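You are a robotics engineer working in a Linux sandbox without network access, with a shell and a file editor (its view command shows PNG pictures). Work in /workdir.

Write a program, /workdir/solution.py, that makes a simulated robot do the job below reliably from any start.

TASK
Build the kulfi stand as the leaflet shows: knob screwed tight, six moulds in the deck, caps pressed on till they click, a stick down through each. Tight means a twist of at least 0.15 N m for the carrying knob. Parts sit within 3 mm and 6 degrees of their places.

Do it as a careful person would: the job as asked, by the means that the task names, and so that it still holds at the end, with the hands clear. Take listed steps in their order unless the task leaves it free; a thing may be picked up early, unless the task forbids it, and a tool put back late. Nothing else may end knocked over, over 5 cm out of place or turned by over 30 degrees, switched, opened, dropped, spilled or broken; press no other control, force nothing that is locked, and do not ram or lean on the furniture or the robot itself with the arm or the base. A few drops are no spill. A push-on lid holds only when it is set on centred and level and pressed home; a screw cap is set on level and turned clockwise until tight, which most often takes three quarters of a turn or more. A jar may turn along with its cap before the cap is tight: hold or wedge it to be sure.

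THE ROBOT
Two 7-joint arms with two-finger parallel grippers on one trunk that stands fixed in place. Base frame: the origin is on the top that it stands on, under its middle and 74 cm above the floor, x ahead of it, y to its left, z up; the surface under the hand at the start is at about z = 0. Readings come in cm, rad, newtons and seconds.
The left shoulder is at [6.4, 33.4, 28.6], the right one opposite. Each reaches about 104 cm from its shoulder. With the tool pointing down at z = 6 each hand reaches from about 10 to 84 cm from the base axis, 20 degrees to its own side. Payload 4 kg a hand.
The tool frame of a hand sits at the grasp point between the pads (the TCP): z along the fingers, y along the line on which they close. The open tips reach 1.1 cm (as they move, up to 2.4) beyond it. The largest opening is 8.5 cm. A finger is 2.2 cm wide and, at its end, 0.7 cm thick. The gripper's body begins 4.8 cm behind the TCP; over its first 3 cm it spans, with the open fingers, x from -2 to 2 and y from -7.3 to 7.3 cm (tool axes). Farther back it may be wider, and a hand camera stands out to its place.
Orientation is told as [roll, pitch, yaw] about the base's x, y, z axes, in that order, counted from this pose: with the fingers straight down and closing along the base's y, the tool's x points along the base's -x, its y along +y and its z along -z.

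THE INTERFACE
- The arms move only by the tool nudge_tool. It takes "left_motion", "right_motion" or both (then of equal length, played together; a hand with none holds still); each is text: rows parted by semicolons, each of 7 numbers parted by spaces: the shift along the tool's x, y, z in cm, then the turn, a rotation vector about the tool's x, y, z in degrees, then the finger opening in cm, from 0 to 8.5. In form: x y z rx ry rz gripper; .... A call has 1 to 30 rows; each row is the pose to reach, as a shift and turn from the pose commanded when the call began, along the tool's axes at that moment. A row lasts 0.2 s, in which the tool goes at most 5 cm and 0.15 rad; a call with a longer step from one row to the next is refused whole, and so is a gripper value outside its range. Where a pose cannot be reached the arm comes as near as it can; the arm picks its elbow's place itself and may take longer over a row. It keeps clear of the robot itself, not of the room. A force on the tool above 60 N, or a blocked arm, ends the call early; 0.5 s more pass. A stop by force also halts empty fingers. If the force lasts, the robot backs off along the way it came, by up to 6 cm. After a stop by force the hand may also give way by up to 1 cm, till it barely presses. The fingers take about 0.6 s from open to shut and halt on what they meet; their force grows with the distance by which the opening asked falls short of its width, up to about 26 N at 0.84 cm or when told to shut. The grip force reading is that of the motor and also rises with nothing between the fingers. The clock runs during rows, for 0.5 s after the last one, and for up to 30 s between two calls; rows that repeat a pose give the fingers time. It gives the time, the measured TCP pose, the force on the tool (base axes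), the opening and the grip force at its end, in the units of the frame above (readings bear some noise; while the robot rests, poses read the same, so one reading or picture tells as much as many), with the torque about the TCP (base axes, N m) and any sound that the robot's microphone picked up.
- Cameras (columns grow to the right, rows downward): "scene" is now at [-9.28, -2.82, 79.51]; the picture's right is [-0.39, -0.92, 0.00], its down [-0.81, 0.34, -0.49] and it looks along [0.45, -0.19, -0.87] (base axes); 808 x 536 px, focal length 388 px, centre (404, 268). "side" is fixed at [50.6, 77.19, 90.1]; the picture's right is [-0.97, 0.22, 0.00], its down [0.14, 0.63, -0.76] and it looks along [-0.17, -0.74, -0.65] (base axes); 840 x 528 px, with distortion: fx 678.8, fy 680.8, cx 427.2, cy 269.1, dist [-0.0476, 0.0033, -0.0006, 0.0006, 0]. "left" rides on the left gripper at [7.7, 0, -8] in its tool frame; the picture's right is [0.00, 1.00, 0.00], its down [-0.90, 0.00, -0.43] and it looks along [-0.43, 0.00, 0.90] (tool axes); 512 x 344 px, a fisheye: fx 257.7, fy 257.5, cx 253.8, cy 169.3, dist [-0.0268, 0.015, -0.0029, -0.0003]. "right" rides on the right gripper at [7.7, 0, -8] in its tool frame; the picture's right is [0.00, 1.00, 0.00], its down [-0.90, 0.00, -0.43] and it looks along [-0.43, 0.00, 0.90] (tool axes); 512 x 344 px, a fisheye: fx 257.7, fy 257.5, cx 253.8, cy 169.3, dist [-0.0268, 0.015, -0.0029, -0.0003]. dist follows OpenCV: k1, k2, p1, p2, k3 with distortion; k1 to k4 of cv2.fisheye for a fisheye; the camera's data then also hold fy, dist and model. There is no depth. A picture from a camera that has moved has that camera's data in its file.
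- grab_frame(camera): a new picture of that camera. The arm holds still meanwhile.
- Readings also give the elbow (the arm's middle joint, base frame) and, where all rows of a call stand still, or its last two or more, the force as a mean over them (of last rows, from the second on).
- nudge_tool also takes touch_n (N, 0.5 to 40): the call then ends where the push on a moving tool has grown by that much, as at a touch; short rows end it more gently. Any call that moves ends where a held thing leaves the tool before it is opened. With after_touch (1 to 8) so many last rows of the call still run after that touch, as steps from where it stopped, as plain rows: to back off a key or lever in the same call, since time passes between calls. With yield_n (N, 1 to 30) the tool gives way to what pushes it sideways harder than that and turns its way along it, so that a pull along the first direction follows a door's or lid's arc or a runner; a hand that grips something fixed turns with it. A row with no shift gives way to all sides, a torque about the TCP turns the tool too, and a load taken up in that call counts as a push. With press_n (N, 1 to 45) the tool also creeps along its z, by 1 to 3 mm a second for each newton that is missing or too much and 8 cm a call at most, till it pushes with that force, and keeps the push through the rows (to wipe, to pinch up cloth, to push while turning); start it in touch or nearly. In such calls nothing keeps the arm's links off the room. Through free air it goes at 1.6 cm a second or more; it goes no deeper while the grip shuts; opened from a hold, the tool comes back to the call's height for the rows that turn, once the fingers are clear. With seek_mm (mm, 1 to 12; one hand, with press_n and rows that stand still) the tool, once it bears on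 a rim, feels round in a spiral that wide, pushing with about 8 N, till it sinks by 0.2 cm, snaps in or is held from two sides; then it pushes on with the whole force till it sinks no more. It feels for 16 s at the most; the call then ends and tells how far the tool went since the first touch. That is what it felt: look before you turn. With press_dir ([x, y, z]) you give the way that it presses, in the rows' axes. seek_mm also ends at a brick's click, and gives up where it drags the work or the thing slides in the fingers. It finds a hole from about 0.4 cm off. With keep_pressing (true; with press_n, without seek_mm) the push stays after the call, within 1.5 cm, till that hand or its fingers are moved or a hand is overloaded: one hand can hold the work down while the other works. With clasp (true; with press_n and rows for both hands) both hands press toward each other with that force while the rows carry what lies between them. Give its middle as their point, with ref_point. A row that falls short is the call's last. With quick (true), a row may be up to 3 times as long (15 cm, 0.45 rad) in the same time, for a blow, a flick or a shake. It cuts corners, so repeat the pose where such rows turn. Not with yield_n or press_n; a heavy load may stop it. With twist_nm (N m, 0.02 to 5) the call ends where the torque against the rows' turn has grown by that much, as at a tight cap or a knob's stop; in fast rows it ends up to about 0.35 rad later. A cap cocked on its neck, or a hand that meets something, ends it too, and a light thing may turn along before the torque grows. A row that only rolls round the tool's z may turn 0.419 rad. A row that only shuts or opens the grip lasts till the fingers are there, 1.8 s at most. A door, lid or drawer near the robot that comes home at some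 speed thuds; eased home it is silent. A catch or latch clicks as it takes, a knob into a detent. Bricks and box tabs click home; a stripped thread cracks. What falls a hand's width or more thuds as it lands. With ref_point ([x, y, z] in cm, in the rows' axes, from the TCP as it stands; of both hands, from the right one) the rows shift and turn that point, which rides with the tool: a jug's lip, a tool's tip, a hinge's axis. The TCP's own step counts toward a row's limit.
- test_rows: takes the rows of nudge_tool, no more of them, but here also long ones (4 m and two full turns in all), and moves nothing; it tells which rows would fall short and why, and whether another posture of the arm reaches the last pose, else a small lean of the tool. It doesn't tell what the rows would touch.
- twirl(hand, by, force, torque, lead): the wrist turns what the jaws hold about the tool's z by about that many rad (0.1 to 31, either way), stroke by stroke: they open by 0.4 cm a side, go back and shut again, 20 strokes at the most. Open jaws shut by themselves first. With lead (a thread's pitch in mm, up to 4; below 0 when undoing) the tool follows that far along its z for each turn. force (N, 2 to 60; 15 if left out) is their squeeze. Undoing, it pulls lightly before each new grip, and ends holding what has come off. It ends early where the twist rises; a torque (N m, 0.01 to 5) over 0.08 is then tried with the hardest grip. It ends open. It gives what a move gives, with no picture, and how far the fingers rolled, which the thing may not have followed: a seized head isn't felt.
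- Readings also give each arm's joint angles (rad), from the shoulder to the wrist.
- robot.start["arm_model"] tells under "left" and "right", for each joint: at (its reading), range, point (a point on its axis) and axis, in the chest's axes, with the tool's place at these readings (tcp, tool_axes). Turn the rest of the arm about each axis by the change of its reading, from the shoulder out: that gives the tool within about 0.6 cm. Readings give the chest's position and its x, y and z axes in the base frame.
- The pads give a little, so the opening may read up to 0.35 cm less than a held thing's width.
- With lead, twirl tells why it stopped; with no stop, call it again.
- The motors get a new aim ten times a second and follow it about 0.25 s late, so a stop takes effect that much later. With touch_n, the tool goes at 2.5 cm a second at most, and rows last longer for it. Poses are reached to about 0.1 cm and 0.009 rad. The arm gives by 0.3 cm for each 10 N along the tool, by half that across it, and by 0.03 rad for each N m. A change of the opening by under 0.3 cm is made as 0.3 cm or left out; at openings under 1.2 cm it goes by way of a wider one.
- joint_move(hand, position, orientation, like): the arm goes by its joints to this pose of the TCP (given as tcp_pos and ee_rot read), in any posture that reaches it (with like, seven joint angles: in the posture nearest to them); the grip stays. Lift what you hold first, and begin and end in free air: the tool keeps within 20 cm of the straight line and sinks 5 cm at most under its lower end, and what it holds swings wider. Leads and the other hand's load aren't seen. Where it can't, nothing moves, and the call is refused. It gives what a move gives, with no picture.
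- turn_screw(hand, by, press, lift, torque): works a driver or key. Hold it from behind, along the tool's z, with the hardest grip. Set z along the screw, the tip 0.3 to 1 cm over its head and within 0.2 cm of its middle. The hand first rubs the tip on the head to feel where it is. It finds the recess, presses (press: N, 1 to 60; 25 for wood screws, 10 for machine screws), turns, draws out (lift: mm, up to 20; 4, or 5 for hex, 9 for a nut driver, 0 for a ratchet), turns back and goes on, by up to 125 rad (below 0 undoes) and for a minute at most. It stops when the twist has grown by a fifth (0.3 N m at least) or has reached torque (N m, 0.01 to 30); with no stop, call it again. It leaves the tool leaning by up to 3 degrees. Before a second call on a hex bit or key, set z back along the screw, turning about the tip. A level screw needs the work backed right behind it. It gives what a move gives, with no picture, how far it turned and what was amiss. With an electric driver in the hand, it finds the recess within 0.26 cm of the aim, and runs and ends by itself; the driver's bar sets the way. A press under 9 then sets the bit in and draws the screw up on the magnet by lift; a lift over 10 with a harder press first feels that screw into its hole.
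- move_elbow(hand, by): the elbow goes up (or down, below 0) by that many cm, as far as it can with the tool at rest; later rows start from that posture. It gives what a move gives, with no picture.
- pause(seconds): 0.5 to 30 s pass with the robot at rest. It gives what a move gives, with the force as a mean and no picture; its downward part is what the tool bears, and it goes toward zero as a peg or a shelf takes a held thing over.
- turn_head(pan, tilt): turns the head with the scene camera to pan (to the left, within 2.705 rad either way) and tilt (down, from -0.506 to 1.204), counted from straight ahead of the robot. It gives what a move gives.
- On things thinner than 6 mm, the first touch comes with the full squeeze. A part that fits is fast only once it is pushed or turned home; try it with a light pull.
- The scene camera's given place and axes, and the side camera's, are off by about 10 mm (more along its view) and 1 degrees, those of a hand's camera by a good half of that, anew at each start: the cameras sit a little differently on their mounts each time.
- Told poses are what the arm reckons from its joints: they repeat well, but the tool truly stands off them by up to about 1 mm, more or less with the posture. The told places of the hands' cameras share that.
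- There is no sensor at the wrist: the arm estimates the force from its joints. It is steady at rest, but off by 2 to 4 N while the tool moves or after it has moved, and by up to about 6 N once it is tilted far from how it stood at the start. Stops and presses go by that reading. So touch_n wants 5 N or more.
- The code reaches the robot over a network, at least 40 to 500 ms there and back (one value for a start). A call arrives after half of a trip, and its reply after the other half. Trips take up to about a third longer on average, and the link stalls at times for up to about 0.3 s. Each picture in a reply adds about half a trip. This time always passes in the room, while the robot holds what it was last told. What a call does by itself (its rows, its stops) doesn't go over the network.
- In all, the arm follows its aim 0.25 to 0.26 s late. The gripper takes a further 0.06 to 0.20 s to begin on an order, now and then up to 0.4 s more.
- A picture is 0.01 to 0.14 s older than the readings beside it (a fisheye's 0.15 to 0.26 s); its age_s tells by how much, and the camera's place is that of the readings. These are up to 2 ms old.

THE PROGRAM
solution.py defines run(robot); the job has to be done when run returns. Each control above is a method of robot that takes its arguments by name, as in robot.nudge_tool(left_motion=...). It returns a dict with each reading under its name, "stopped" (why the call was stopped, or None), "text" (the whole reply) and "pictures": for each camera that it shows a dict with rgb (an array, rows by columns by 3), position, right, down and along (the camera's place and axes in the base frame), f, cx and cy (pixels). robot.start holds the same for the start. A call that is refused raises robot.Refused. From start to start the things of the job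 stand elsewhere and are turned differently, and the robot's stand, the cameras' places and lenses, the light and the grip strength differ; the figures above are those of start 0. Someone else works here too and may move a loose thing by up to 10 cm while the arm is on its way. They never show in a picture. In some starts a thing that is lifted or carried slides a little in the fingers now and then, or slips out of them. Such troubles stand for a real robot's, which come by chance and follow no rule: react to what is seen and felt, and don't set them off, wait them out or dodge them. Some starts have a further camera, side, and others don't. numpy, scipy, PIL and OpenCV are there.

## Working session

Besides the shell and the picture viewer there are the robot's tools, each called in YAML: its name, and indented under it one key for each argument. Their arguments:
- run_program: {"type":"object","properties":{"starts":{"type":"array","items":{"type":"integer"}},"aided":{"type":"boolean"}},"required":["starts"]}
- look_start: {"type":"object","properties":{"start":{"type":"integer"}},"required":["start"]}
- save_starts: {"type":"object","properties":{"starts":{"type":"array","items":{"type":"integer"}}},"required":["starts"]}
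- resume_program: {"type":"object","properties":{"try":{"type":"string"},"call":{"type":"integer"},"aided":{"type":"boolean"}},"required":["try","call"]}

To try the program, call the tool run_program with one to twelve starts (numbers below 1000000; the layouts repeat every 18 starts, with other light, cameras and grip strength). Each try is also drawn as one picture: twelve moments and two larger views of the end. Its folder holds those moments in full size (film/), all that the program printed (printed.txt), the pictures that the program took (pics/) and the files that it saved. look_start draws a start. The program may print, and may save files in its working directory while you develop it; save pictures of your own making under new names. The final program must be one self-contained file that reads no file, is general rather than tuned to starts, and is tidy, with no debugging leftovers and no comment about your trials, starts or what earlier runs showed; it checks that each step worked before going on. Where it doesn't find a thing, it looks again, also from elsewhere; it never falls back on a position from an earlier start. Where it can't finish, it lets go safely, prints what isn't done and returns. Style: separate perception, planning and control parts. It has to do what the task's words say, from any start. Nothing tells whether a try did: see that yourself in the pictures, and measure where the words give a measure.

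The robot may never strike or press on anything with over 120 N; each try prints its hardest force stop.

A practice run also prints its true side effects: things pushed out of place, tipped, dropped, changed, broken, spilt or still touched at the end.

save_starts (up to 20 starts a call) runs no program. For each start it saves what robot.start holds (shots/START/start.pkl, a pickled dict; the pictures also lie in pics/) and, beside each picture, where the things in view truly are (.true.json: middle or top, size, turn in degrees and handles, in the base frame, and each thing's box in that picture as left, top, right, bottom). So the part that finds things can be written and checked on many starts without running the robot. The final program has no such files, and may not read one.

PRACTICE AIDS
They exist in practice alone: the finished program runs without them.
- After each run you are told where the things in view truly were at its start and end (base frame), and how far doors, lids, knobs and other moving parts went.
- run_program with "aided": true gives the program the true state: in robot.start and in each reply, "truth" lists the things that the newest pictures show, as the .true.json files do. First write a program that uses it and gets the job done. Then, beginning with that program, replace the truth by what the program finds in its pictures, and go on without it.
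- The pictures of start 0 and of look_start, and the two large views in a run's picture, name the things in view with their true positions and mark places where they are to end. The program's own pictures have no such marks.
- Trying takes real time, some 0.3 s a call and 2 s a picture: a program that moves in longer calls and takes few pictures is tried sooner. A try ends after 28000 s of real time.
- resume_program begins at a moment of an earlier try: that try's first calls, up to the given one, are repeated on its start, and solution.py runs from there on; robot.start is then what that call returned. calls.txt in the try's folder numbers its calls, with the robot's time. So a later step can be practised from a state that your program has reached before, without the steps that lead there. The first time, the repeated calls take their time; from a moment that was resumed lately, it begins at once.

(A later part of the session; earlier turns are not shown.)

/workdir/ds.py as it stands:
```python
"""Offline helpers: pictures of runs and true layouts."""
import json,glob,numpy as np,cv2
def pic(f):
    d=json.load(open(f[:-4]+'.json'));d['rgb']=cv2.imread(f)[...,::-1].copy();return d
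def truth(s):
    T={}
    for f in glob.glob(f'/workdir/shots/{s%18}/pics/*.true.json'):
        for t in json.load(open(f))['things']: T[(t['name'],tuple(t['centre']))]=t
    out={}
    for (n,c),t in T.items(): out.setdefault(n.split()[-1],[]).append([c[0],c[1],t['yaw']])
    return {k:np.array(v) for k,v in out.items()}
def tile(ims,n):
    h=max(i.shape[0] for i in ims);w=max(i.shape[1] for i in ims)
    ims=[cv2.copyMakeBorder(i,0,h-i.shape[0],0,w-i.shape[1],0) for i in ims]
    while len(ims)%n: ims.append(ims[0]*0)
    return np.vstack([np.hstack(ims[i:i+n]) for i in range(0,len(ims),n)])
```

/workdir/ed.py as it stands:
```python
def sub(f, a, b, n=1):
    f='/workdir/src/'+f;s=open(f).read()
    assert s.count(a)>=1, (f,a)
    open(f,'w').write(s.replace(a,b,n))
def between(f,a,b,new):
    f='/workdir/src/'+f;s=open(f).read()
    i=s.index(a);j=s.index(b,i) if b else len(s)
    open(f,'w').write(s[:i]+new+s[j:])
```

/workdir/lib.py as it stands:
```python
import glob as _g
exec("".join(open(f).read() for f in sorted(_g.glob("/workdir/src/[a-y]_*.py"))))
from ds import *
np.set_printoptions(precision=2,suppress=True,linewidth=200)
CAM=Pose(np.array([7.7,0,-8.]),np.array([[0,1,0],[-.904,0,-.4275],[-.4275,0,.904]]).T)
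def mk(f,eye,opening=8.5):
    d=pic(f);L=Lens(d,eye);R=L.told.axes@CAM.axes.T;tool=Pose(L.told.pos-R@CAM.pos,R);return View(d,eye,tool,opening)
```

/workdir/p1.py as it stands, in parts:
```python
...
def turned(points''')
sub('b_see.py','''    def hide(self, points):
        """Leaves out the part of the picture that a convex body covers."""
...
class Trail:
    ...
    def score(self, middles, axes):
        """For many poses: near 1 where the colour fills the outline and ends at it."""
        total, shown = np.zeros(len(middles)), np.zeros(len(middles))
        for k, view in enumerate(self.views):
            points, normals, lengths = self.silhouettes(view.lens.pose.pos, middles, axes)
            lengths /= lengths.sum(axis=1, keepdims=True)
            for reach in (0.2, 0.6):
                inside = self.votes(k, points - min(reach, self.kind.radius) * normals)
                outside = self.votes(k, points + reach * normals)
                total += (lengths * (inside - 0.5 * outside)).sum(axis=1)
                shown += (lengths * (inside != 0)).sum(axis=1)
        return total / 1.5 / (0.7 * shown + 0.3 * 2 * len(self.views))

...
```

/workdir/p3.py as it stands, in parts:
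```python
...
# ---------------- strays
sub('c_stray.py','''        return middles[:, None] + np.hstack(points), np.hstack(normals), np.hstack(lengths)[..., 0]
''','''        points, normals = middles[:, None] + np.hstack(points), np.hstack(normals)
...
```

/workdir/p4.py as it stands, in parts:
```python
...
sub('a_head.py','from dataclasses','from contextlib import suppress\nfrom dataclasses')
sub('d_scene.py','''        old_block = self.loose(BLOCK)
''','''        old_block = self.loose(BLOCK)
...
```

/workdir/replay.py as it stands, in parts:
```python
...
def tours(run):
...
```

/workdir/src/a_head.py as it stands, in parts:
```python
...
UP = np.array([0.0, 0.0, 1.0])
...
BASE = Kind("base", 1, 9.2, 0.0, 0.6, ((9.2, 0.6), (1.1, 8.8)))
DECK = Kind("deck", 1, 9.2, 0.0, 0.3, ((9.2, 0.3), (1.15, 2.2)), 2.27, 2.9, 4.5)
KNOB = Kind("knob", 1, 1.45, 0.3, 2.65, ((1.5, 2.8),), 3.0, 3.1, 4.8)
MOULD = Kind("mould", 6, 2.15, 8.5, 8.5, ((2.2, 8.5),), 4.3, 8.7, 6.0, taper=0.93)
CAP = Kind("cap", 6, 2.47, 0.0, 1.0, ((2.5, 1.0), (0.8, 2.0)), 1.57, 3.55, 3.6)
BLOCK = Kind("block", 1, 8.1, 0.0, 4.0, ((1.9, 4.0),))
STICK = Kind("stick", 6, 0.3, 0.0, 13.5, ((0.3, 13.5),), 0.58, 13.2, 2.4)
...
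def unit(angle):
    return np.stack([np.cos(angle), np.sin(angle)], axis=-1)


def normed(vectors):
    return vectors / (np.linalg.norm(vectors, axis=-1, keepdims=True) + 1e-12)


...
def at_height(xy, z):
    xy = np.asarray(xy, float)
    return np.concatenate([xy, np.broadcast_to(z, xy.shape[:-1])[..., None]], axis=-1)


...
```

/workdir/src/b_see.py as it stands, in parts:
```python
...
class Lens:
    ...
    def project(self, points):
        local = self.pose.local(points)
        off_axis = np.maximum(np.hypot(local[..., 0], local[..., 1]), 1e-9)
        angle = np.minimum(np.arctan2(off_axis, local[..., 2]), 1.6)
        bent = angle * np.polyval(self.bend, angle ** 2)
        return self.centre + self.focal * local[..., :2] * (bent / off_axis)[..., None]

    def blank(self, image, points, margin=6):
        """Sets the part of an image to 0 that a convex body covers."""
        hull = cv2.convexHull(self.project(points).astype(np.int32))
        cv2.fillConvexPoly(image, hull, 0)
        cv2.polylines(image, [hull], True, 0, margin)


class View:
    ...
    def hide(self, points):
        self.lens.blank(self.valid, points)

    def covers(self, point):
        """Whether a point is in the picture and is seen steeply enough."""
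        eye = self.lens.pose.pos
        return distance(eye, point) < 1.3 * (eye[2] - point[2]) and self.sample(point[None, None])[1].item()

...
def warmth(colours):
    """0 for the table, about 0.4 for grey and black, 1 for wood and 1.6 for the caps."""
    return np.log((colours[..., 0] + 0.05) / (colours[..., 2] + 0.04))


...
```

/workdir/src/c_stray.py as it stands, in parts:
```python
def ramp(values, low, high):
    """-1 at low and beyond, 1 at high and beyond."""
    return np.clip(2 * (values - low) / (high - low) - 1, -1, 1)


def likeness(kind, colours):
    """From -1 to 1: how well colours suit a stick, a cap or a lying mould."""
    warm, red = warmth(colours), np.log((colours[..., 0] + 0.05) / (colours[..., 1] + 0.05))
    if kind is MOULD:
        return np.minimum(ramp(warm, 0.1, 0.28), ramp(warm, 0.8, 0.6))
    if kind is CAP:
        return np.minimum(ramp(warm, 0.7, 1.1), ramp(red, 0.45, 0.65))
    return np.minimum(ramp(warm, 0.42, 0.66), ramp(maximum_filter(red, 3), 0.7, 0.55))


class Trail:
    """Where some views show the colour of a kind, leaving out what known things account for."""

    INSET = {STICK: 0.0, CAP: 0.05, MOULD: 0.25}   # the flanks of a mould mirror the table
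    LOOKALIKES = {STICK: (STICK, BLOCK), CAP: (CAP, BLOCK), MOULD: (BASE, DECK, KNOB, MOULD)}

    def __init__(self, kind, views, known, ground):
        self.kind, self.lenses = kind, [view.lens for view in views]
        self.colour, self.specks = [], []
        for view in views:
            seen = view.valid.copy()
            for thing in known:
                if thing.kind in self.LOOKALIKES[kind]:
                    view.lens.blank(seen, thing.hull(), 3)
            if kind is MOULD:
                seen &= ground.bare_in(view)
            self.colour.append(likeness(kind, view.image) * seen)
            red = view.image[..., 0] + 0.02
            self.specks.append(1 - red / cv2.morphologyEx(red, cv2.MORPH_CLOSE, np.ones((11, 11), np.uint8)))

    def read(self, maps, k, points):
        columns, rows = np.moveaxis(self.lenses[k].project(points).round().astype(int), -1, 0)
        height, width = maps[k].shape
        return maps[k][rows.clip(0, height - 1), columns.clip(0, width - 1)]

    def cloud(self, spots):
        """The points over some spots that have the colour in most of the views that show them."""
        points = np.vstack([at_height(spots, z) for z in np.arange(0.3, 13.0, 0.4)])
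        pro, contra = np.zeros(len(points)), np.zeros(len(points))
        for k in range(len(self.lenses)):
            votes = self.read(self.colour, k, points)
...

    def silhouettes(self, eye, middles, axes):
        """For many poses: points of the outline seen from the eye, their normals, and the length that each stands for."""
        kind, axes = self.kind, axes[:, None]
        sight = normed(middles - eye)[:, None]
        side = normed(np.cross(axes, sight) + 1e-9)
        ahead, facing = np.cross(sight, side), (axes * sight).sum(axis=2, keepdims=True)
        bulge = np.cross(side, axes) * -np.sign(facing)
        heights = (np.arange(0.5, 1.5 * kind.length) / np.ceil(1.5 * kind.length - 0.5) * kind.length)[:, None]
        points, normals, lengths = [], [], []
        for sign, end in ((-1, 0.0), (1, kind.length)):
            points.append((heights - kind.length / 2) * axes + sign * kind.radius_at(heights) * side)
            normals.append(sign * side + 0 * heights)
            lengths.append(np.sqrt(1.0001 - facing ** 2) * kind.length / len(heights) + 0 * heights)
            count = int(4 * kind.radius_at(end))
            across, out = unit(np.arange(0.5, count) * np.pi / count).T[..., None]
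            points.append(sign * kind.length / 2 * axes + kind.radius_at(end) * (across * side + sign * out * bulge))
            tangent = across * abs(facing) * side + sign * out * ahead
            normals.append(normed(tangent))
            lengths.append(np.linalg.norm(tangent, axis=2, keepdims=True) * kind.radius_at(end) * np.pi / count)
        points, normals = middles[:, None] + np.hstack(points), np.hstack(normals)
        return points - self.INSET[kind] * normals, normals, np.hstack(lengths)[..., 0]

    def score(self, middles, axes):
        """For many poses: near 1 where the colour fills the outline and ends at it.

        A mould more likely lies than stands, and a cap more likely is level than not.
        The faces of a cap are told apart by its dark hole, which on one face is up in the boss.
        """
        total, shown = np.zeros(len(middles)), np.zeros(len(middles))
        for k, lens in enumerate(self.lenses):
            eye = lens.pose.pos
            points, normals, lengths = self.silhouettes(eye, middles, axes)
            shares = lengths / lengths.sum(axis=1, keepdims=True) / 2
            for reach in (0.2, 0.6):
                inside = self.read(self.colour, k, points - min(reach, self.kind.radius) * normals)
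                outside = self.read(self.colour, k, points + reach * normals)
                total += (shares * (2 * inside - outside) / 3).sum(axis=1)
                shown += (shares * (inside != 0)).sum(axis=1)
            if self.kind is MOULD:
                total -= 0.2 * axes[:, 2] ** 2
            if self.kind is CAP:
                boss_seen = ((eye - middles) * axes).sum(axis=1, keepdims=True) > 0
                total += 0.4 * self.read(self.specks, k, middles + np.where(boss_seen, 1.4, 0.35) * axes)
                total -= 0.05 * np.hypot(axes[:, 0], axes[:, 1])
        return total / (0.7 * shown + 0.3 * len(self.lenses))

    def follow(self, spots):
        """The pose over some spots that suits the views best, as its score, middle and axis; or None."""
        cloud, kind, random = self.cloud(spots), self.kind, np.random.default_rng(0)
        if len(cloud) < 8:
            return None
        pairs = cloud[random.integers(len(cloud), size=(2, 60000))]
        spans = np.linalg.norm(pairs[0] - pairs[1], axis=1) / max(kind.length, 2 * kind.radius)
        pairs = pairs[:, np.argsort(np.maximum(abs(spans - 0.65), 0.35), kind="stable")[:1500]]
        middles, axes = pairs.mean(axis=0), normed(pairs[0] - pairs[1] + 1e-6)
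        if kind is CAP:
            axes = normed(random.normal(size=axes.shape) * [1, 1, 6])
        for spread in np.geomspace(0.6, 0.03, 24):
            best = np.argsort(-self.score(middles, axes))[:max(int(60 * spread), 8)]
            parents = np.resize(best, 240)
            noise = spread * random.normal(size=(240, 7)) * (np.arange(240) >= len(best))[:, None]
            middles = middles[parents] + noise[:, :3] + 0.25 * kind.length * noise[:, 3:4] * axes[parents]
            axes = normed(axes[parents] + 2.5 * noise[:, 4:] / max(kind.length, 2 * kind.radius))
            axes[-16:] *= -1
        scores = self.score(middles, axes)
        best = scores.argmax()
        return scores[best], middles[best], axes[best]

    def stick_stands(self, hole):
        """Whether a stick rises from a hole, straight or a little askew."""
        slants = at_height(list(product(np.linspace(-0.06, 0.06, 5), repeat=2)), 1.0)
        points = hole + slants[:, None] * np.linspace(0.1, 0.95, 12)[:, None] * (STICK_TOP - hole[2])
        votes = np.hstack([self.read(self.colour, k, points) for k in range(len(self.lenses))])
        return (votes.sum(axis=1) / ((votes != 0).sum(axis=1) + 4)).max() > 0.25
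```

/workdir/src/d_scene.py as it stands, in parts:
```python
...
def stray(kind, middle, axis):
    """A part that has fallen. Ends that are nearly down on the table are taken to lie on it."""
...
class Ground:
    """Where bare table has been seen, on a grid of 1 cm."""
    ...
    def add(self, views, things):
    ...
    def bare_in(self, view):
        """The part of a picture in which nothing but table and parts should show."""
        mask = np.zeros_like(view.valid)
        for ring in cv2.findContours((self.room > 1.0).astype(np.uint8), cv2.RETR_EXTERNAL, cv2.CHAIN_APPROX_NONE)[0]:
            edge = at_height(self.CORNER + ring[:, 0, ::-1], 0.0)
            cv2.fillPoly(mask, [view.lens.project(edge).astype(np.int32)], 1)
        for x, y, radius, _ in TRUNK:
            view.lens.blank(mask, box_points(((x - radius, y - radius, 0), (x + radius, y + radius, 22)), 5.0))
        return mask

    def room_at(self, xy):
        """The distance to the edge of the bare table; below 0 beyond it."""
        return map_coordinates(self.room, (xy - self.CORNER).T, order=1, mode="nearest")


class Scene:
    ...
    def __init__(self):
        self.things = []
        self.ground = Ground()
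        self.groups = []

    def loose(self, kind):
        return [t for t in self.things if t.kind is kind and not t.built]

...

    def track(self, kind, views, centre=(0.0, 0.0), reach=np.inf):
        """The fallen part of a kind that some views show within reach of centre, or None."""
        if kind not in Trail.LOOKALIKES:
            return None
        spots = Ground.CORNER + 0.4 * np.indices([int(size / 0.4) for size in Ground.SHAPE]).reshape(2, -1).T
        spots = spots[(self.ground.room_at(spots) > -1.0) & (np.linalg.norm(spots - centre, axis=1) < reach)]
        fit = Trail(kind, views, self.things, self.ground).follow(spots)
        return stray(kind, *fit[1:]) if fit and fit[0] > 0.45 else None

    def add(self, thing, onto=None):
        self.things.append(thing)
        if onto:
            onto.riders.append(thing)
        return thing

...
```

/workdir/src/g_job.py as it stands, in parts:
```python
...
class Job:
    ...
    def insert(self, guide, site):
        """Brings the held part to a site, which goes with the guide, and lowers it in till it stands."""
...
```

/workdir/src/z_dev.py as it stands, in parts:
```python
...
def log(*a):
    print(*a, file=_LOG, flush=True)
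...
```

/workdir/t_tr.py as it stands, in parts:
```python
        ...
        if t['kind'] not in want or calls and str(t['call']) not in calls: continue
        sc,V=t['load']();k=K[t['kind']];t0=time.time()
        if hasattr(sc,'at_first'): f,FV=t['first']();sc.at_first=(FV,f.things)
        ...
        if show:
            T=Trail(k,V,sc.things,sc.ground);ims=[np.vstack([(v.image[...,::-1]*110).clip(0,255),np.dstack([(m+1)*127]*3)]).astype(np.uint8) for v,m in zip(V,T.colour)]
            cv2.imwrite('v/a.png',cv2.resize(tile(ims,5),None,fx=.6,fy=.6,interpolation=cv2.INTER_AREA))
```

```bash
cd /workdir && rm -rf src_v2 && cp -r src src_v2 && cat > /tmp/e1.py <<'E'
import sys; sys.path.insert(0,'/workdir')
from ed import *
# ---------------- Trail
sub('b_see.py','''    def blank(self, image, points, margin=6):
        """Sets the part of an image to 0 that a convex body covers."""
        hull = cv2.convexHull(self.project(points).astype(np.int32))
        cv2.fillConvexPoly(image, hull, 0)
        cv2.polylines(image, [hull], True, 0, margin)
''','''    def paint(self, image, points, value=0, margin=6):
        """Sets the part of an image that a convex body covers to a value."""
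        hull = cv2.convexHull(self.project(points).astype(np.int32))
        cv2.fillConvexPoly(image, hull, value)
        cv2.polylines(image, [hull], True, value, margin)
''')
sub('b_see.py','self.lens.blank(','self.lens.paint(')
sub('d_scene.py','view.lens.blank(','view.lens.paint(')
between('c_stray.py','def likeness','    def silhouettes','''def likeness(kind, colours):
    """From -1 to 1: how well colours suit a stick, a cap, the knob or a lying mould."""
    warm, red = warmth(colours), np.log((colours[..., 0] + 0.05) / (colours[..., 1] + 0.05))
    if kind is STICK:
        return np.minimum(ramp(warm, 0.42, 0.66), ramp(maximum_filter(red, 3), 0.7, 0.55))
    if kind is CAP:
        return np.minimum(ramp(warm, 0.7, 1.1), ramp(red, 0.45, 0.65))
    if kind is KNOB:
        return np.min([ramp(warm, 0.08, 0.22), ramp(warm, 0.7, 0.5), ramp(colours.mean(axis=-1), 1.0, 0.7)], axis=0)
    return np.minimum(ramp(warm, 0.1, 0.28), ramp(warm, 0.8, 0.6))


class Trail:
    """Where some views show the colour of a kind, leaving out what known things account for or may hide."""

    INSET = {STICK: 0.0, CAP: 0.05, KNOB: 0.05, MOULD: 0.25}   # the flanks of a mould mirror the table
    GREY = (BASE, DECK, KNOB, MOULD)
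    LOOKALIKES = {STICK: (STICK, BLOCK), CAP: (CAP, BLOCK), MOULD: GREY, KNOB: GREY}

    def __init__(self, kind, views, known, ground):
        self.kind, self.lenses = kind, [view.lens for view in views]
        self.maps = []
        hulls = sorted(((thing.kind, thing.hull()) for thing in known), key=lambda pair: pair[1][:, 2].max())
        for view in views:
            seen, cover = view.valid.copy(), np.zeros(view.valid.shape, np.float32)
            for other, hull in hulls:
                view.lens.paint(cover, hull, np.percentile(hull[:, 2], 90) - 0.3, 1)
                if other in self.LOOKALIKES[kind]:
                    view.lens.paint(seen, hull, 0, 3)
            if kind is MOULD:
                seen &= ground.bare_in(view)
            red = view.image[..., 0] + 0.02
            specks = 1 - red / cv2.morphologyEx(red, cv2.MORPH_CLOSE, np.ones((11, 11), np.uint8))
            self.maps.append(np.dstack([likeness(kind, view.image) * seen, cover, specks]))

    def read(self, k, points):
        """What view k shows at some points: the likeness, the height of a known thing, and how dark a speck."""
        columns, rows = np.moveaxis(self.lenses[k].project(points).round().astype(int), -1, 0)
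        height, width, _ = self.maps[k].shape
        return np.moveaxis(self.maps[k][rows.clip(0, height - 1), columns.clip(0, width - 1)], -1, 0)

    def votes(self, k, points):
        """From -1 to 1: whether view k has the colour at some points; 0 where it can't tell."""
        like, cover, _ = self.read(k, points)
        return np.where(points[..., 2] < cover, np.maximum(like, 0), like)

    def shows(self, points):
        """For each point, whether it has the colour in most of the views that show it."""
        balance, open_points = np.zeros(len(points)), np.arange(len(points))
        for k in range(len(self.lenses)):
            votes = self.votes(k, points[open_points])
            balance[open_points] += votes + np.minimum(votes, 0)
            open_points = open_points[balance[open_points] > -3.0]
        return balance > 1.5

''')
sub('c_stray.py','''        The faces of a cap are told apart by its dark hole, which on one face is up in the boss.
''','''        The ends of a cap or of the knob are told apart by where the dark hole shows.
''')
sub('c_stray.py','self.read(self.colour, k, points - min','self.votes(k, points - min')
sub('c_stray.py','self.read(self.colour, k, points + reach','self.votes(k, points + reach')
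sub('c_stray.py','''            if self.kind is CAP:
                boss_seen = ((eye - middles) * axes).sum(axis=1, keepdims=True) > 0
                total += 0.4 * self.read(self.specks, k, middles + np.where(boss_seen, 1.4, 0.35) * axes)
                total -= 0.05 * np.hypot(axes[:, 0], axes[:, 1])
''','''            facing = (normed(eye - middles) * axes).sum(axis=1)
            if self.kind is CAP:
                total += 0.4 * self.read(k, middles + np.where(facing > 0, 1.4, 0.35)[:, None] * axes)[2]
                total -= 0.05 * np.hypot(axes[:, 0], axes[:, 1])
            if self.kind is KNOB:
                total += 0.6 * np.clip(-2 * facing, 0, 1) * (self.read(k, middles - 1.35 * axes)[2] - 0.2)
''')
sub('c_stray.py','''    def follow(self, spots):
        """The pose over some spots that suits the views best, as its score, middle and axis; or None."""
        cloud, kind, random = self.cloud(spots), self.kind, np.random.default_rng(0)
''','''    def follow(self, cloud):
        """The pose in a cloud of points that suits the views best, as its score, middle and axis; or None."""
        kind, random = self.kind, np.random.default_rng(0)
''')
sub('c_stray.py','np.hstack([self.read(self.colour, k, points) for k','np.hstack([self.read(k, points)[0] for k')
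# ---------------- Scene
sub('d_scene.py','''        self.groups = []

    def loose''','''        self.groups = []
        self.at_first = [], []   # the views of the first survey and the parts as they stood in them

    def loose''')
between('d_scene.py','    def track(','    def add(self, thing','''    def track(self, kind, views, centre=(0.0, 0.0), reach=np.inf):
        """The fallen part of a kind that some views show within reach of centre, or None."""
        if kind not in Trail.LOOKALIKES:
            return None
        spots = Ground.CORNER + 0.4 * np.indices([int(size / 0.4) for size in Ground.SHAPE]).reshape(2, -1).T
        spots = spots[(self.ground.room_at(spots) > -1.0) & (np.linalg.norm(spots - centre, axis=1) < reach)]
        points = np.vstack([at_height(spots, z) for z in np.arange(0.3, 13.0, 0.4)])
        trail = Trail(kind, views, self.things, self.ground)
        cloud = points[trail.shows(points)]
        fit = trail.follow(cloud[~Trail(kind, *self.at_first, self.ground).shows(cloud)])
        return stray(kind, *fit[1:]) if fit and fit[0] > 0.45 else None

''')
E
python /tmp/e1.py && sed -i 's/zip(V,T.colour)/zip(V,[m[...,0] for m in T.maps])/' t_tr.py && (timeout 570 python t_tr.py knob 19 26 22:99 22 23 27 29 2>&1 | awk '{k=$1; c[k]++; if(c[k]<=4) print}' > v/o1 & timeout 500 python t_tr.py stick 21 26 28 2>&1 | cut -c1-130 > v/o2; wait); cat v/o1 v/o2
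```

```text
19 94  no  0.45 [  9.1 -31.9   0.9] [-0.18  0.86  0.48] None
26 81  no  0.39 [ 74.6 -50.   13. ] [-0.72 -0.13  0.68] None
22 100  OK  0.82 [ 24.1 -32.7  -1.4] [ 0.31 -0.13 -0.94] err 3.1 ([23.4, -31.9, np.float64(1.6)], 71.0, 90)
22 133  OK  0.79 [ 23.4 -31.8   1. ] [-0.91 -0.09 -0.41] err 0.6 ([23.4, -31.9, np.float64(1.6)], 71.0, 90)
22 148  OK  0.78 [ 23.3 -31.7   0.2] [-0.85 -0.07 -0.53] err 1.4 ([23.4, -31.9, np.float64(1.6)], 71.0, 90)
22 163  OK  0.83 [ 23.4 -31.7   0.3] [-0.94  0.08 -0.33] err 1.3 ([23.4, -31.9, np.float64(1.6)], 71.0, 90)
23 78  OK  0.67 [ 50.6 -59.5   1.7] [-0.96  0.26 -0.1 ] err 0.2 ([50.5, -59.3, np.float64(1.6)], 47.0, 98)
23 91 S no  0.43 [ 50.9 -59.4   1.7] [ 0.04 -0.93 -0.38] err 0.4 ([50.5, -59.3, np.float64(1.6)], 47.0, 98)
23 184  no  0.24 [ 64.5 -23.4   7.5] [0.79 0.5  0.34] err 39.0 ([50.5, -59.3, np.float64(1.6)], 47.0, 98)
23 197 S no  0.44 [47.4 53.7  2.9] [-0.04  0.79 -0.61] err 113.1 ([50.5, -59.3, np.float64(1.6)], 47.0, 98)
27 103  OK  0.63 [ 51.1 -23.3   0.8] [-0.14  0.08  0.99] err 0.9 ([50.5, -23.1, np.float64(1.5)], -106.0, 90)
27 200  no  0.38 [ 1.4 -1.5  7.8] [-0.71  0.56  0.42] err 26.6 ([27.0, 1.9, np.float64(1.6)], 0.0, 90)
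27 294  no  0.33 [ 0.6 -3.3  7.6] [-0.5   0.82  0.26] err 27.5 ([26.9, 2.0, np.float64(1.5)], -7.0, 90)
27 392  no  0.34 [ 0.7 -3.1  7.4] [-0.27  0.95  0.12] err 27.3 ([26.9, 2.0, np.float64(1.5)], -7.0, 90)
29 92  OK  1.11 [7.4 1.7 1. ] [-0.3  -0.01 -0.95] err 0.7 ([8.0, 1.8, np.float64(1.4)], 154.0, 180)
29 199  OK  1.13 [42.   7.8  1. ] [-0.02 -0.04 -1.  ] err 0.4 ([42.1, 7.9, np.float64(1.4)], -163.0, 180)
29 299  OK  1.13 [42.   7.9  1. ] [-0.01  0.04 -1.  ] err 0.4 ([42.0, 7.9, np.float64(1.4)], -117.0, 180)
29 397  OK  1.11 [41.8  7.9  1. ] [-0.    0.02 -1.  ] err 0.4 ([41.9, 7.8, np.float64(1.4)], -70.0, 180)
21 932  OK  0.60 [ 43.7 -16.6   5.9] [ 0.93  0.37 -0.02] err 0.1 
21 945 S no  0.40 [ 43.5 -16.7   5.9] [-0.93 -0.36 -0.01] err 0.2 
21 974 S no  0.40 [24.1 36.7 -3. ] [ 0.15 -0.66  0.74] err 57.6 ([43.7, -16.7, np.float64(6.0)], -69.0, 90)
21 997  OK  0.60 [ 43.8 -16.6   5.8] [ 0.93  0.37 -0.  ] err 0.3 
21 1038  OK  0.64 [ 41.7 -26.4   5.8] [-0.25  0.95  0.18] err 0.0 
21 1049  OK  0.62 [ 41.7 -26.7   5.7] [ 0.26 -0.95 -0.18] err 0.3 
21 1092  OK  0.85 [ 37.5 -32.    2.2] [ 0.85 -0.34  0.4 ] err 1.5 ([38.7, -32.5, np.float64(3.0)], -105.0, 66)
21 1111  OK  0.89 [ 38.9 -32.6   3. ] [ 0.84 -0.32  0.43] err 0.2 
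21 1165  OK  0.61 [ 42.3 -26.8   5.7] [-0.28  0.95  0.16] err 0.3 
21 1184  OK  0.61 [ 42.3 -26.9   5.7] [-0.26  0.95  0.17] err 0.4 
21 1202  OK  0.62 [ 42.3 -26.8   5.8] [-0.26  0.95  0.15] err 0.3 
21 1221  OK  0.61 [ 42.5 -27.2   5.6] [-0.28  0.95  0.16] err 0.7 ([42.3, -26.5, np.float64(5.8)], 44.0, 81)
21 1239  OK  0.61 [ 42.4 -26.9   5.7] [-0.28  0.95  0.13] err 0.4 
21 1258  OK  0.61 [ 42.  -26.7   5.7] [-0.3   0.94  0.15] err 0.2 
21 1276  OK  0.61 [ 42.1 -26.8   5.6] [-0.29  0.95  0.15] err 0.4 
21 1295  OK  0.60 [ 42.1 -26.8   5.5] [-0.3   0.94  0.15] err 0.4 
26 656  no  0.31 [ 35.7 -71.3   0.7] [-1. -0. -0.] None
26 696  OK  0.47 [ 39.  -26.8   6.1] [ 0.67 -0.74  0.  ] err 0.2 
26 709 S no  0.27 [ 36.6 -26.4   1.1] [ 0.1  -0.52 -0.85] err 5.6 ([39.1, -27.0, np.float64(6.0)], -139.0, 90)
26 738 S no  0.23 [ 38.4 -25.6   4.5] [-0.36  0.7  -0.61] err 2.2 ([39.1, -27.0, np.float64(6.0)], -139.0, 90)
26 762  OK  0.49 [ 39.2 -27.1   5.9] [-0.66  0.75  0.  ] err 0.2 
26 804  OK  0.88 [ 48.  -33.    0.4] [ 0.39  0.92 -0.02] err 0.1 
26 815  OK  0.89 [ 48.  -33.    0.4] [-0.39 -0.92 -0.  ] err 0.1 
28 605  OK  0.49 [ 43.6 -52.3   6. ] [-0.48 -0.87 -0.  ] err 0.0 
28 618 S no  0.32 [ 43.6 -52.3   5.8] [-0.48 -0.88 -0.03] err 0.2 
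28 647 S no  0.38 [ 43.6 -52.3   5.8] [0.47 0.88 0.02] err 0.3 
28 671  OK  0.55 [ 43.5 -52.4   6. ] [-0.48 -0.88  0.01] err 0.1 
28 714  OK  0.58 [ 42.5 -53.4   8.1] [ 0.68 -0.68 -0.28] err 0.2 
28 771  OK  0.87 [ 38.8 -70.7   0.4] [ 0.01 -1.    0.01] err 0.2 
28 782  OK  0.88 [ 38.8 -70.6   0.3] [ 0.02 -1.   -0.  ] err 0.1 
```

```bash
cd /workdir && cat > /tmp/e2.py <<'E'
import sys; sys.path.insert(0,'/workdir')
from ed import *
sub('c_stray.py','np.zeros(view.valid.shape, np.float32)','np.full(view.valid.shape, -np.inf, np.float32)')
sub('c_stray.py','''        if kind is CAP:
            axes = normed(random.normal(size=axes.shape) * [1, 1, 6])
        for spread in np.geomspace(0.6, 0.03, 24):
''','''        if kind in (CAP, KNOB):
            axes = normed(random.normal(size=axes.shape) * [1, 1, 6 if kind is CAP else 1])
        for spread in np.geomspace(0.6, 0.03, 24):
            middles, axes = self.settled(middles, axes)
''')
sub('c_stray.py','''        scores = self.score(middles, axes)
        best = scores.argmax()
        return scores[best], middles[best], axes[best]
''','''        middles, axes = self.settled(middles, axes)
        scores = self.score(middles, axes)
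        best = scores.argmax()
        return scores[best], middles[best], axes[best]

    def settled(self, middles, axes):
        """The knob is too squat to lean on anything: it lies on its side or stands on an end."""
        if self.kind is not KNOB:
            return middles, axes
        on_end = abs(axes[:, 2:]) > 0.75
        return np.clip(middles, [-np.inf, -np.inf, 1.45], [np.inf, np.inf, 2.1]), normed(axes * np.where(on_end, UP, 1 - UP))
''')
E
python /tmp/e2.py; python - <<'E'
from replay import *
for s in (19,26):
    t=next(tours(f'016_start{s}'));print([(x[0],x[1].round(1)) for x in t['things'] if x[0]=='knob'],t['call'])
E
sed -i "s/sc,V=t\['load'\]();k=K\[t\['kind'\]\];t0=time.time()/sc,V=t['load']();k=K[t['kind']];t0=time.time();sc.things=[x for x in sc.things if not(k is KNOB and x.kind is KNOB)]/" t_tr.py
(timeout 570 python t_tr.py knob 19:94 26:81 22:100:133:148:163 23:78:91  > v/o1 & timeout 500 python t_tr.py knob 27:103:200:294 29:92:199 2>&1 | cut -c1-130 > v/o2; wait); cat v/o1 v/o2
```

```text
[] 94
[] 81
19 94  no  0.44 [  9.2 -32.2   1.5] [-0.  0.  1.] None
26 81  no  0.34 [ 55.5 -59.2   1.5] [-0.38  0.93 -0.  ] None
22 100  OK  0.51 [ 23.4 -31.9   1.4] [-0.92  0.39  0.  ] err 0.2 ([23.4, -31.9, np.float64(1.6)], 71.0, 90)
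22 133  OK  0.70 [ 23.3 -31.9   1.4] [-0.  0.  1.] err 0.2 ([23.4, -31.9, np.float64(1.6)], 71.0, 90)
22 148  OK  0.70 [ 23.3 -31.9   1.4] [-0.  0.  1.] err 0.2 ([23.4, -31.9, np.float64(1.6)], 71.0, 90)
22 163  OK  0.69 [ 23.3 -31.9   1.4] [0. 0. 1.] err 0.2 ([23.4, -31.9, np.float64(1.6)], 71.0, 90)
23 78  OK  0.66 [ 50.7 -59.5   1.4] [-0.1   0.99  0.  ] err 0.3 ([50.5, -59.3, np.float64(1.6)], 47.0, 98)
23 91 S no  0.41 [ 50.9 -59.5   1.9] [ 0.11 -0.99  0.  ] err 0.5 ([50.5, -59.3, np.float64(1.6)], 47.0, 98)
27 103  OK  0.56 [ 51.  -23.2   1.5] [ 0.99 -0.16  0.  ] err 0.5 ([50.5, -23.1, np.float64(1.5)], -106.0, 90)
27 200  no  0.33 [0.7 2.4 1.5] [-0. -0. -1.] err 26.3 ([27.0, 1.9, np.float64(1.6)], 0.0, 90)
27 294  no  0.35 [1.3 2.8 2. ] [ 0.  0. -1.] err 25.6 ([26.9, 2.0, np.float64(1.5)], -7.0, 90)
29 92  OK  0.71 [8.1 1.9 1.4] [ 0.  0. -1.] err 0.1 ([8.0, 1.8, np.float64(1.4)], 154.0, 180)
29 199  OK  0.63 [42.2  7.9  1.5] [ 0.  0. -1.] err 0.1 ([42.1, 7.9, np.float64(1.4)], -163.0, 180)
```

```bash
cd /workdir && cat > t_kl.py <<'E'
from replay import *
import sys
C={'19:94':(30.1,-51.7),'26:81':(55.7,-59.1),'22:100':(23.4,-31.9),'22:133':(23.4,-31.9),'23:78':(50.5,-59.3),'27:103':(50.5,-23.1),'27:200':(27,1.9),'29:92':(8,1.8)}
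rows=[]
for a,xy in C.items():
    s,c=a.split(':');t=[t for t in tours(f'016_start{s}') if t['call']==int(c)][0];sc,V=t['load']();T=Trail(KNOB,V,[x for x in sc.things if x.kind is not KNOB],sc.ground);ims=[]
    for v,m in list(zip(V,T.maps))[:5]:
        u,w=v.lens.project(np.array([*xy,1.5])).astype(int);R=28
        for im in ((v.image[...,::-1]*170).clip(0,255),np.dstack([(m[...,0]+1)*127]*3)):
            im=cv2.copyMakeBorder(im.astype(np.uint8),300,300,300,300,0);ims.append(cv2.resize(im[w+300-R:w+300+R,u+300-R:u+300+R],(112,112)))
        p=v.image[max(w-3,0):w+4,max(u-3,0):u+4].reshape(-1,3);print('%.2f/%.2f'%(np.median(warmth(p)),p.mean()),end=' ')
    print(a);ims+=[ims[0]*0]*(10-len(ims));rows.append(np.hstack(ims))
cv2.imwrite('v/a.png',np.vstack(rows))
E
python t_kl.py
```

```text
0.30/0.29 0.30/0.32 0.35/0.49 0.37/0.78 0.32/0.34 19:94
0.35/0.32 0.35/0.32 0.38/0.69 0.38/0.70 0.37/0.35 26:81
0.34/0.29 0.37/0.57 0.29/0.30 0.41/0.20 0.34/0.32 22:100
0.39/0.48 0.39/0.54 0.38/0.46 0.41/0.52 22:133
0.94/0.88 0.38/0.43 0.39/0.30 0.41/0.29 0.40/0.23 23:78
0.31/0.26 0.38/0.39 0.34/0.29 0.35/0.20 0.21/0.19 27:103
0.23/0.22 0.28/0.30 0.29/0.42 0.31/0.55 0.30/0.44 27:200
0.30/0.15 0.34/0.27 0.33/0.24 0.29/0.04 0.27/0.04 29:92
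```

View /workdir/v/a.png

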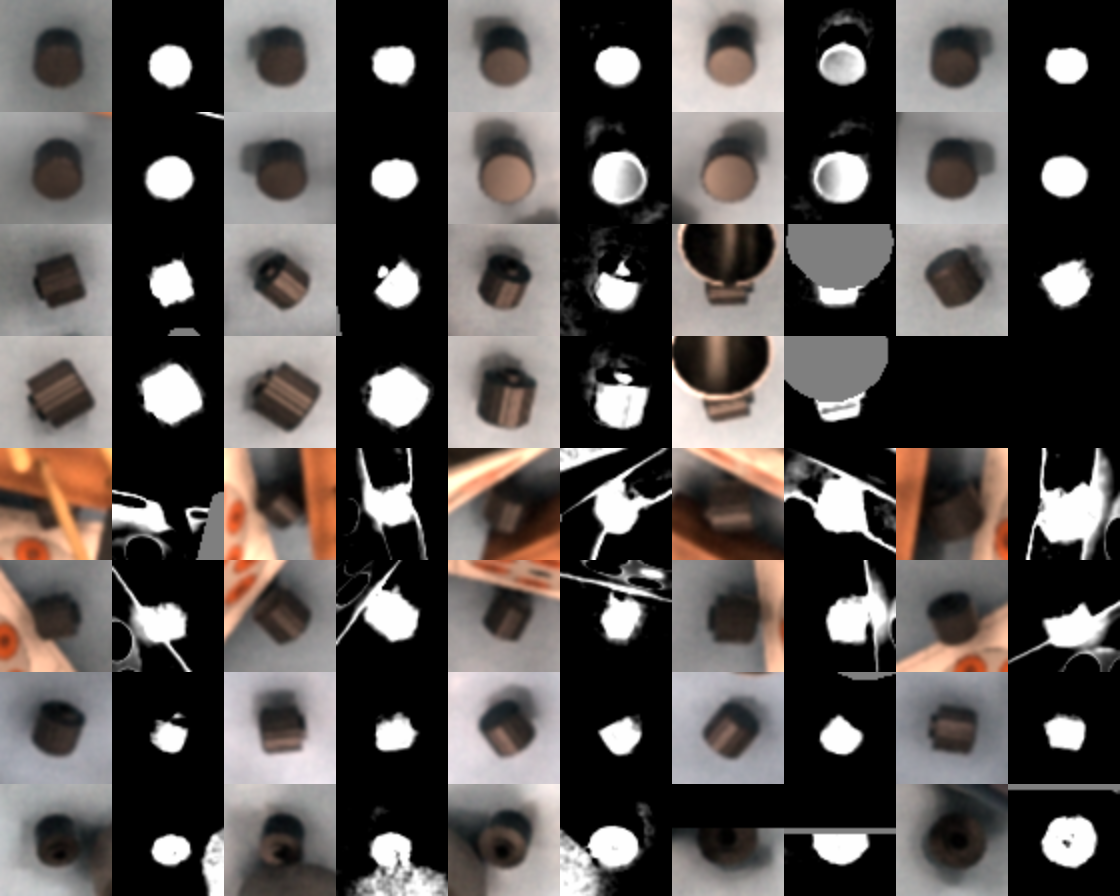

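```bash
cd /workdir && cat > /tmp/e3.py <<'E'
import sys; sys.path.insert(0,'/workdir')
from ed import *
sub('c_stray.py','''        return np.min([ramp(warm, 0.08, 0.22), ramp(warm, 0.7, 0.5), ramp(colours.mean(axis=-1), 1.0, 0.7)], axis=0)
''','''        shade = np.log(colours.mean(axis=-1) + 0.05) - 2.5 * np.clip(warm, 0, 0.3)
        return np.minimum(ramp(shade, -0.6, -0.95), ramp(warm, 0.7, 0.5))
''')
E
python /tmp/e3.py; python t_kl.py >/dev/null
(timeout 570 python t_tr.py knob 19:94 26:81 22:100:133:148:163 23:78:91  > v/o1 & timeout 500 python t_tr.py knob 27:103:200:294 29:92:199 2>&1 | cut -c1-130 > v/o2; wait); cat v/o1 v/o2
```

```text
19 94  OK  0.81 [ 30.2 -51.7   1.5] [-1.    0.06  0.  ] None
26 81  OK  0.85 [ 55.7 -59.1   1.4] [0. 0. 1.] None
22 100  OK  0.98 [ 23.5 -31.8   1.4] [-0.94  0.35  0.  ] err 0.2 ([23.4, -31.9, np.float64(1.6)], 71.0, 90)
22 133  OK  0.88 [ 23.4 -31.9   1.4] [0. 0. 1.] err 0.2 ([23.4, -31.9, np.float64(1.6)], 71.0, 90)
22 148  OK  0.85 [ 23.5 -31.8   1.4] [0. 0. 1.] err 0.2 ([23.4, -31.9, np.float64(1.6)], 71.0, 90)
22 163  OK  0.89 [ 23.4 -31.8   1.4] [-0.93  0.37  0.  ] err 0.2 ([23.4, -31.9, np.float64(1.6)], 71.0, 90)
23 78  OK  0.71 [ 50.8 -59.6   1.4] [-0.02  1.    0.  ] err 0.5 ([50.5, -59.3, np.float64(1.6)], 47.0, 98)
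23 91 S OK  0.45 [ 51.  -59.1   1.6] [ 0.22 -0.98 -0.  ] err 0.5 ([50.5, -59.3, np.float64(1.6)], 47.0, 98)
27 103  OK  0.86 [ 50.7 -23.3   1.5] [ 0.96 -0.28 -0.  ] err 0.3 ([50.5, -23.1, np.float64(1.5)], -106.0, 90)
27 200  OK  0.82 [27.2  1.8  1.4] [0.02 1.   0.  ] err 0.2 ([27.0, 1.9, np.float64(1.6)], 0.0, 90)
27 294  OK  0.82 [27.   1.9  1.4] [-0.09 -1.   -0.  ] err 0.2 ([26.9, 2.0, np.float64(1.5)], -7.0, 90)
29 92  OK  1.15 [7.9 1.8 1.5] [ 0.  0. -1.] err 0.1 ([8.0, 1.8, np.float64(1.4)], 154.0, 180)
29 199  OK  1.21 [42.2  8.   1.4] [ 0.  0. -1.] err 0.1 ([42.1, 7.9, np.float64(1.4)], -163.0, 180)
```

View /workdir/v/a.png

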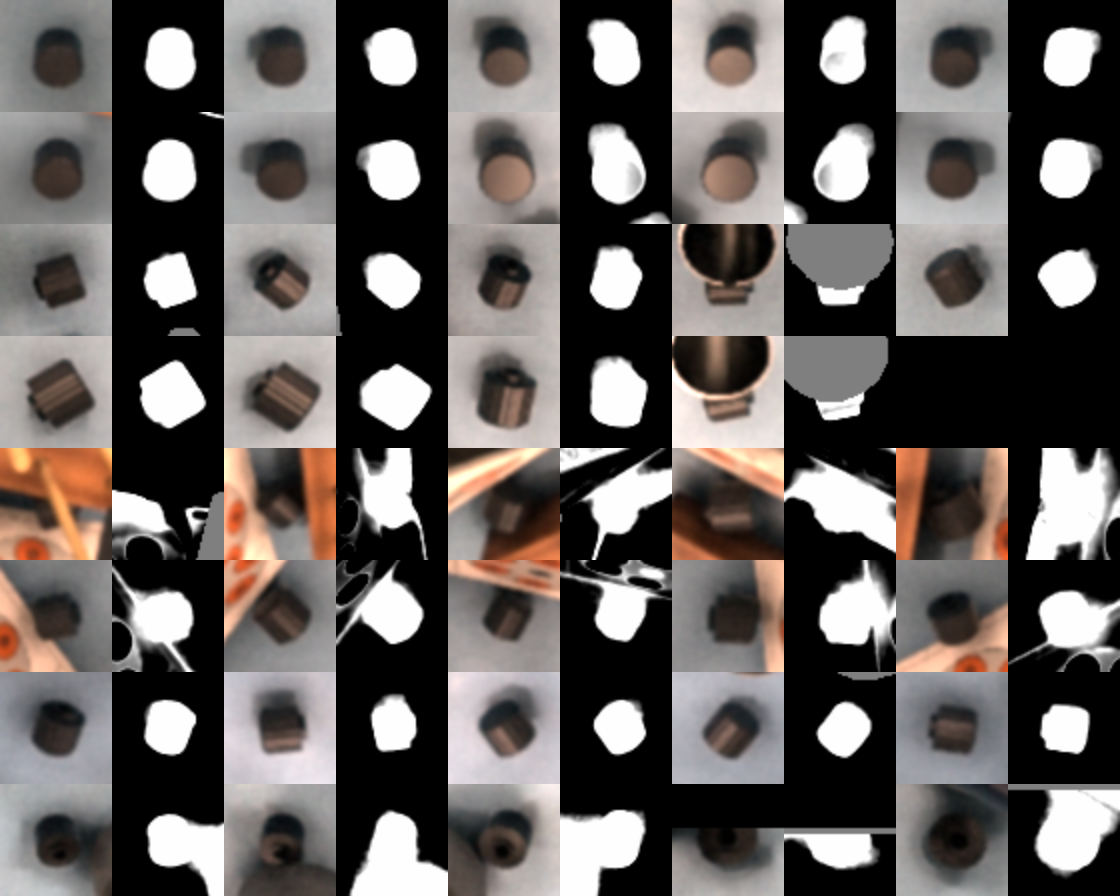

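```bash
cd /workdir && cat > /tmp/e4.py <<'E'
import sys; sys.path.insert(0,'/workdir')
from ed import *
sub('c_stray.py','''            red = view.image[..., 0] + 0.02
            specks = 1 - red / cv2.morphologyEx(red, cv2.MORPH_CLOSE, np.ones((11, 11), np.uint8))
            self.maps.append(np.dstack([likeness(kind, view.image) * seen, cover, specks]))
''','''            red = np.maximum(view.image[..., 0], 0) + 0.02
            specks = 1 - red / cv2.morphologyEx(red, cv2.MORPH_CLOSE, np.ones((11, 11), np.uint8))
            self.maps.append(np.dstack([likeness(kind, view.image) * seen, cover, specks, np.log(red + 0.05)]))
''')
sub('c_stray.py','the likeness, the height of a known thing, and how dark a speck."""','the likeness, the height of a known thing, a dark speck, the light."""')
sub('c_stray.py','like, cover, _ = self.read','like, cover, _, _ = self.read')
sub('c_stray.py','''                total += 0.6 * np.clip(-2 * facing, 0, 1) * (self.read(k, middles - 1.35 * axes)[2] - 0.2)
''','''                total += 0.6 * np.clip(-2 * facing, 0, 1) * (self.read(k, middles - 1.35 * axes)[2] - 0.2)
                total += W1 * (self.rim(k, middles + np.where(facing > 0, 1.35, -1.05)[:, None] * axes, axes) - 0.6)
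''')
sub('c_stray.py','''    def score(self''','''    def rim(self, k, middles, axes):
        """For many poses of an end face: from 0 to 1, how clearly view k shows an edge all round it."""
        side = normed(np.cross(axes, [0.3, 0.1, 1.0]))
        spokes = unit(np.arange(20) * np.pi / 10) @ np.stack([side, np.cross(axes, side)], axis=1)
        inner, outer = (self.read(k, middles[:, None] + (self.kind.radius + by) * spokes)[3] for by in (-0.2, 0.2))
        return np.minimum(abs(inner - outer) / W2, 1).mean(axis=1)

    def score(self''')
E
python /tmp/e4.py; cat > t_k2.py <<'E'
import lib,sys
from replay import *
C={'19:94':(0,0,1),'26:81':(0,0,1),'22:100':(-.94,.33,0),'22:133':(-.94,.33,0),'22:148':(-.94,.33,0),'23:78':(.73,-.68,0),'27:103':(.96,-.28,0),'27:200':(0,1,0),'27:294':(0.12,1,0),'29:92':(0,0,-1),'29:199':(0,0,-1)}
X={'19':(30.1,-51.7),'26':(55.7,-59.1),'22':(23.4,-31.9),'23':(50.5,-59.3),'27:103':(50.5,-23.1),'27':(27,1.9),'29:92':(8,1.8),'29':(42.1,7.9)}
for a,ax in C.items():
    s,c=a.split(':');t=[t for t in tours(f'016_start{s}') if t['call']==int(c)][0];sc,V=t['load']();T=Trail(KNOB,V,[x for x in sc.things if x.kind is not KNOB],sc.ground)
    P=np.array(X.get(a) or X[s])+np.indices((20,20)).reshape(2,-1).T*.4-4;P=np.vstack([at_height(P,z) for z in np.arange(.3,5,.4)]);cl=P[T.shows(P)];o=[]
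    for w1,w2 in eval(sys.argv[1]):
        lib.W1,lib.W2=w1,w2;r=T.follow(cl);o.append('%.2f d%+.2f'%(r[0],r[2]@ax))
    print(a,' | '.join(o))
E
python t_k2.py "[(0,.3),(1,.2),(1,.4),(2,.2),(2,.4),(2,.7)]"
```

```text
19:94 0.81 d+0.00 | 1.05 d+1.00 | 0.96 d-1.00 | 1.40 d-1.00 | 1.27 d-1.00 | 0.91 d-1.00
26:81 0.85 d+1.00 | 1.15 d+1.00 | 1.02 d+1.00 | 1.48 d+1.00 | 1.22 d+1.00 | 0.76 d-1.00
22:100 0.98 d+1.00 | 1.30 d+1.00 | 1.16 d+1.00 | 1.62 d+1.00 | 1.11 d+0.00 | 1.03 d+1.00
22:133 0.88 d+0.00 | 1.24 d+0.00 | 1.16 d+0.00 | 1.63 d+0.00 | 1.47 d+0.00 | 1.22 d+0.00
22:148 0.90 d+1.00 | 1.21 d+0.00 | 1.14 d+0.00 | 1.60 d+0.00 | 1.45 d+0.00 | 1.19 d+0.00
23:78 0.71 d-0.70 | 0.88 d-0.72 | 0.68 d-0.87 | 1.07 d+0.00 | 0.71 d-0.96 | 0.36 d-0.76
27:103 0.86 d+1.00 | 1.05 d+1.00 | 0.91 d+1.00 | 1.27 d+0.00 | 0.93 d+0.00 | 0.66 d+1.00
27:200 0.81 d+1.00 | 1.07 d-1.00 | 0.95 d+1.00 | 1.40 d+1.00 | 1.03 d+0.00 | 0.65 d+0.00
27:294 0.82 d-1.01 | 1.07 d-1.00 | 0.94 d-1.00 | 1.39 d-1.01 | 1.10 d-1.01 | 0.72 d-1.00
29:92 1.15 d+1.00 | 1.45 d+1.00 | 1.35 d+1.00 | 1.77 d+1.00 | 1.56 d+1.00 | 1.25 d+1.00
29:199 1.21 d+1.00 | 1.57 d+1.00 | 1.49 d+1.00 | 1.95 d+1.00 | 1.78 d+1.00 | 1.50 d+1.00
```

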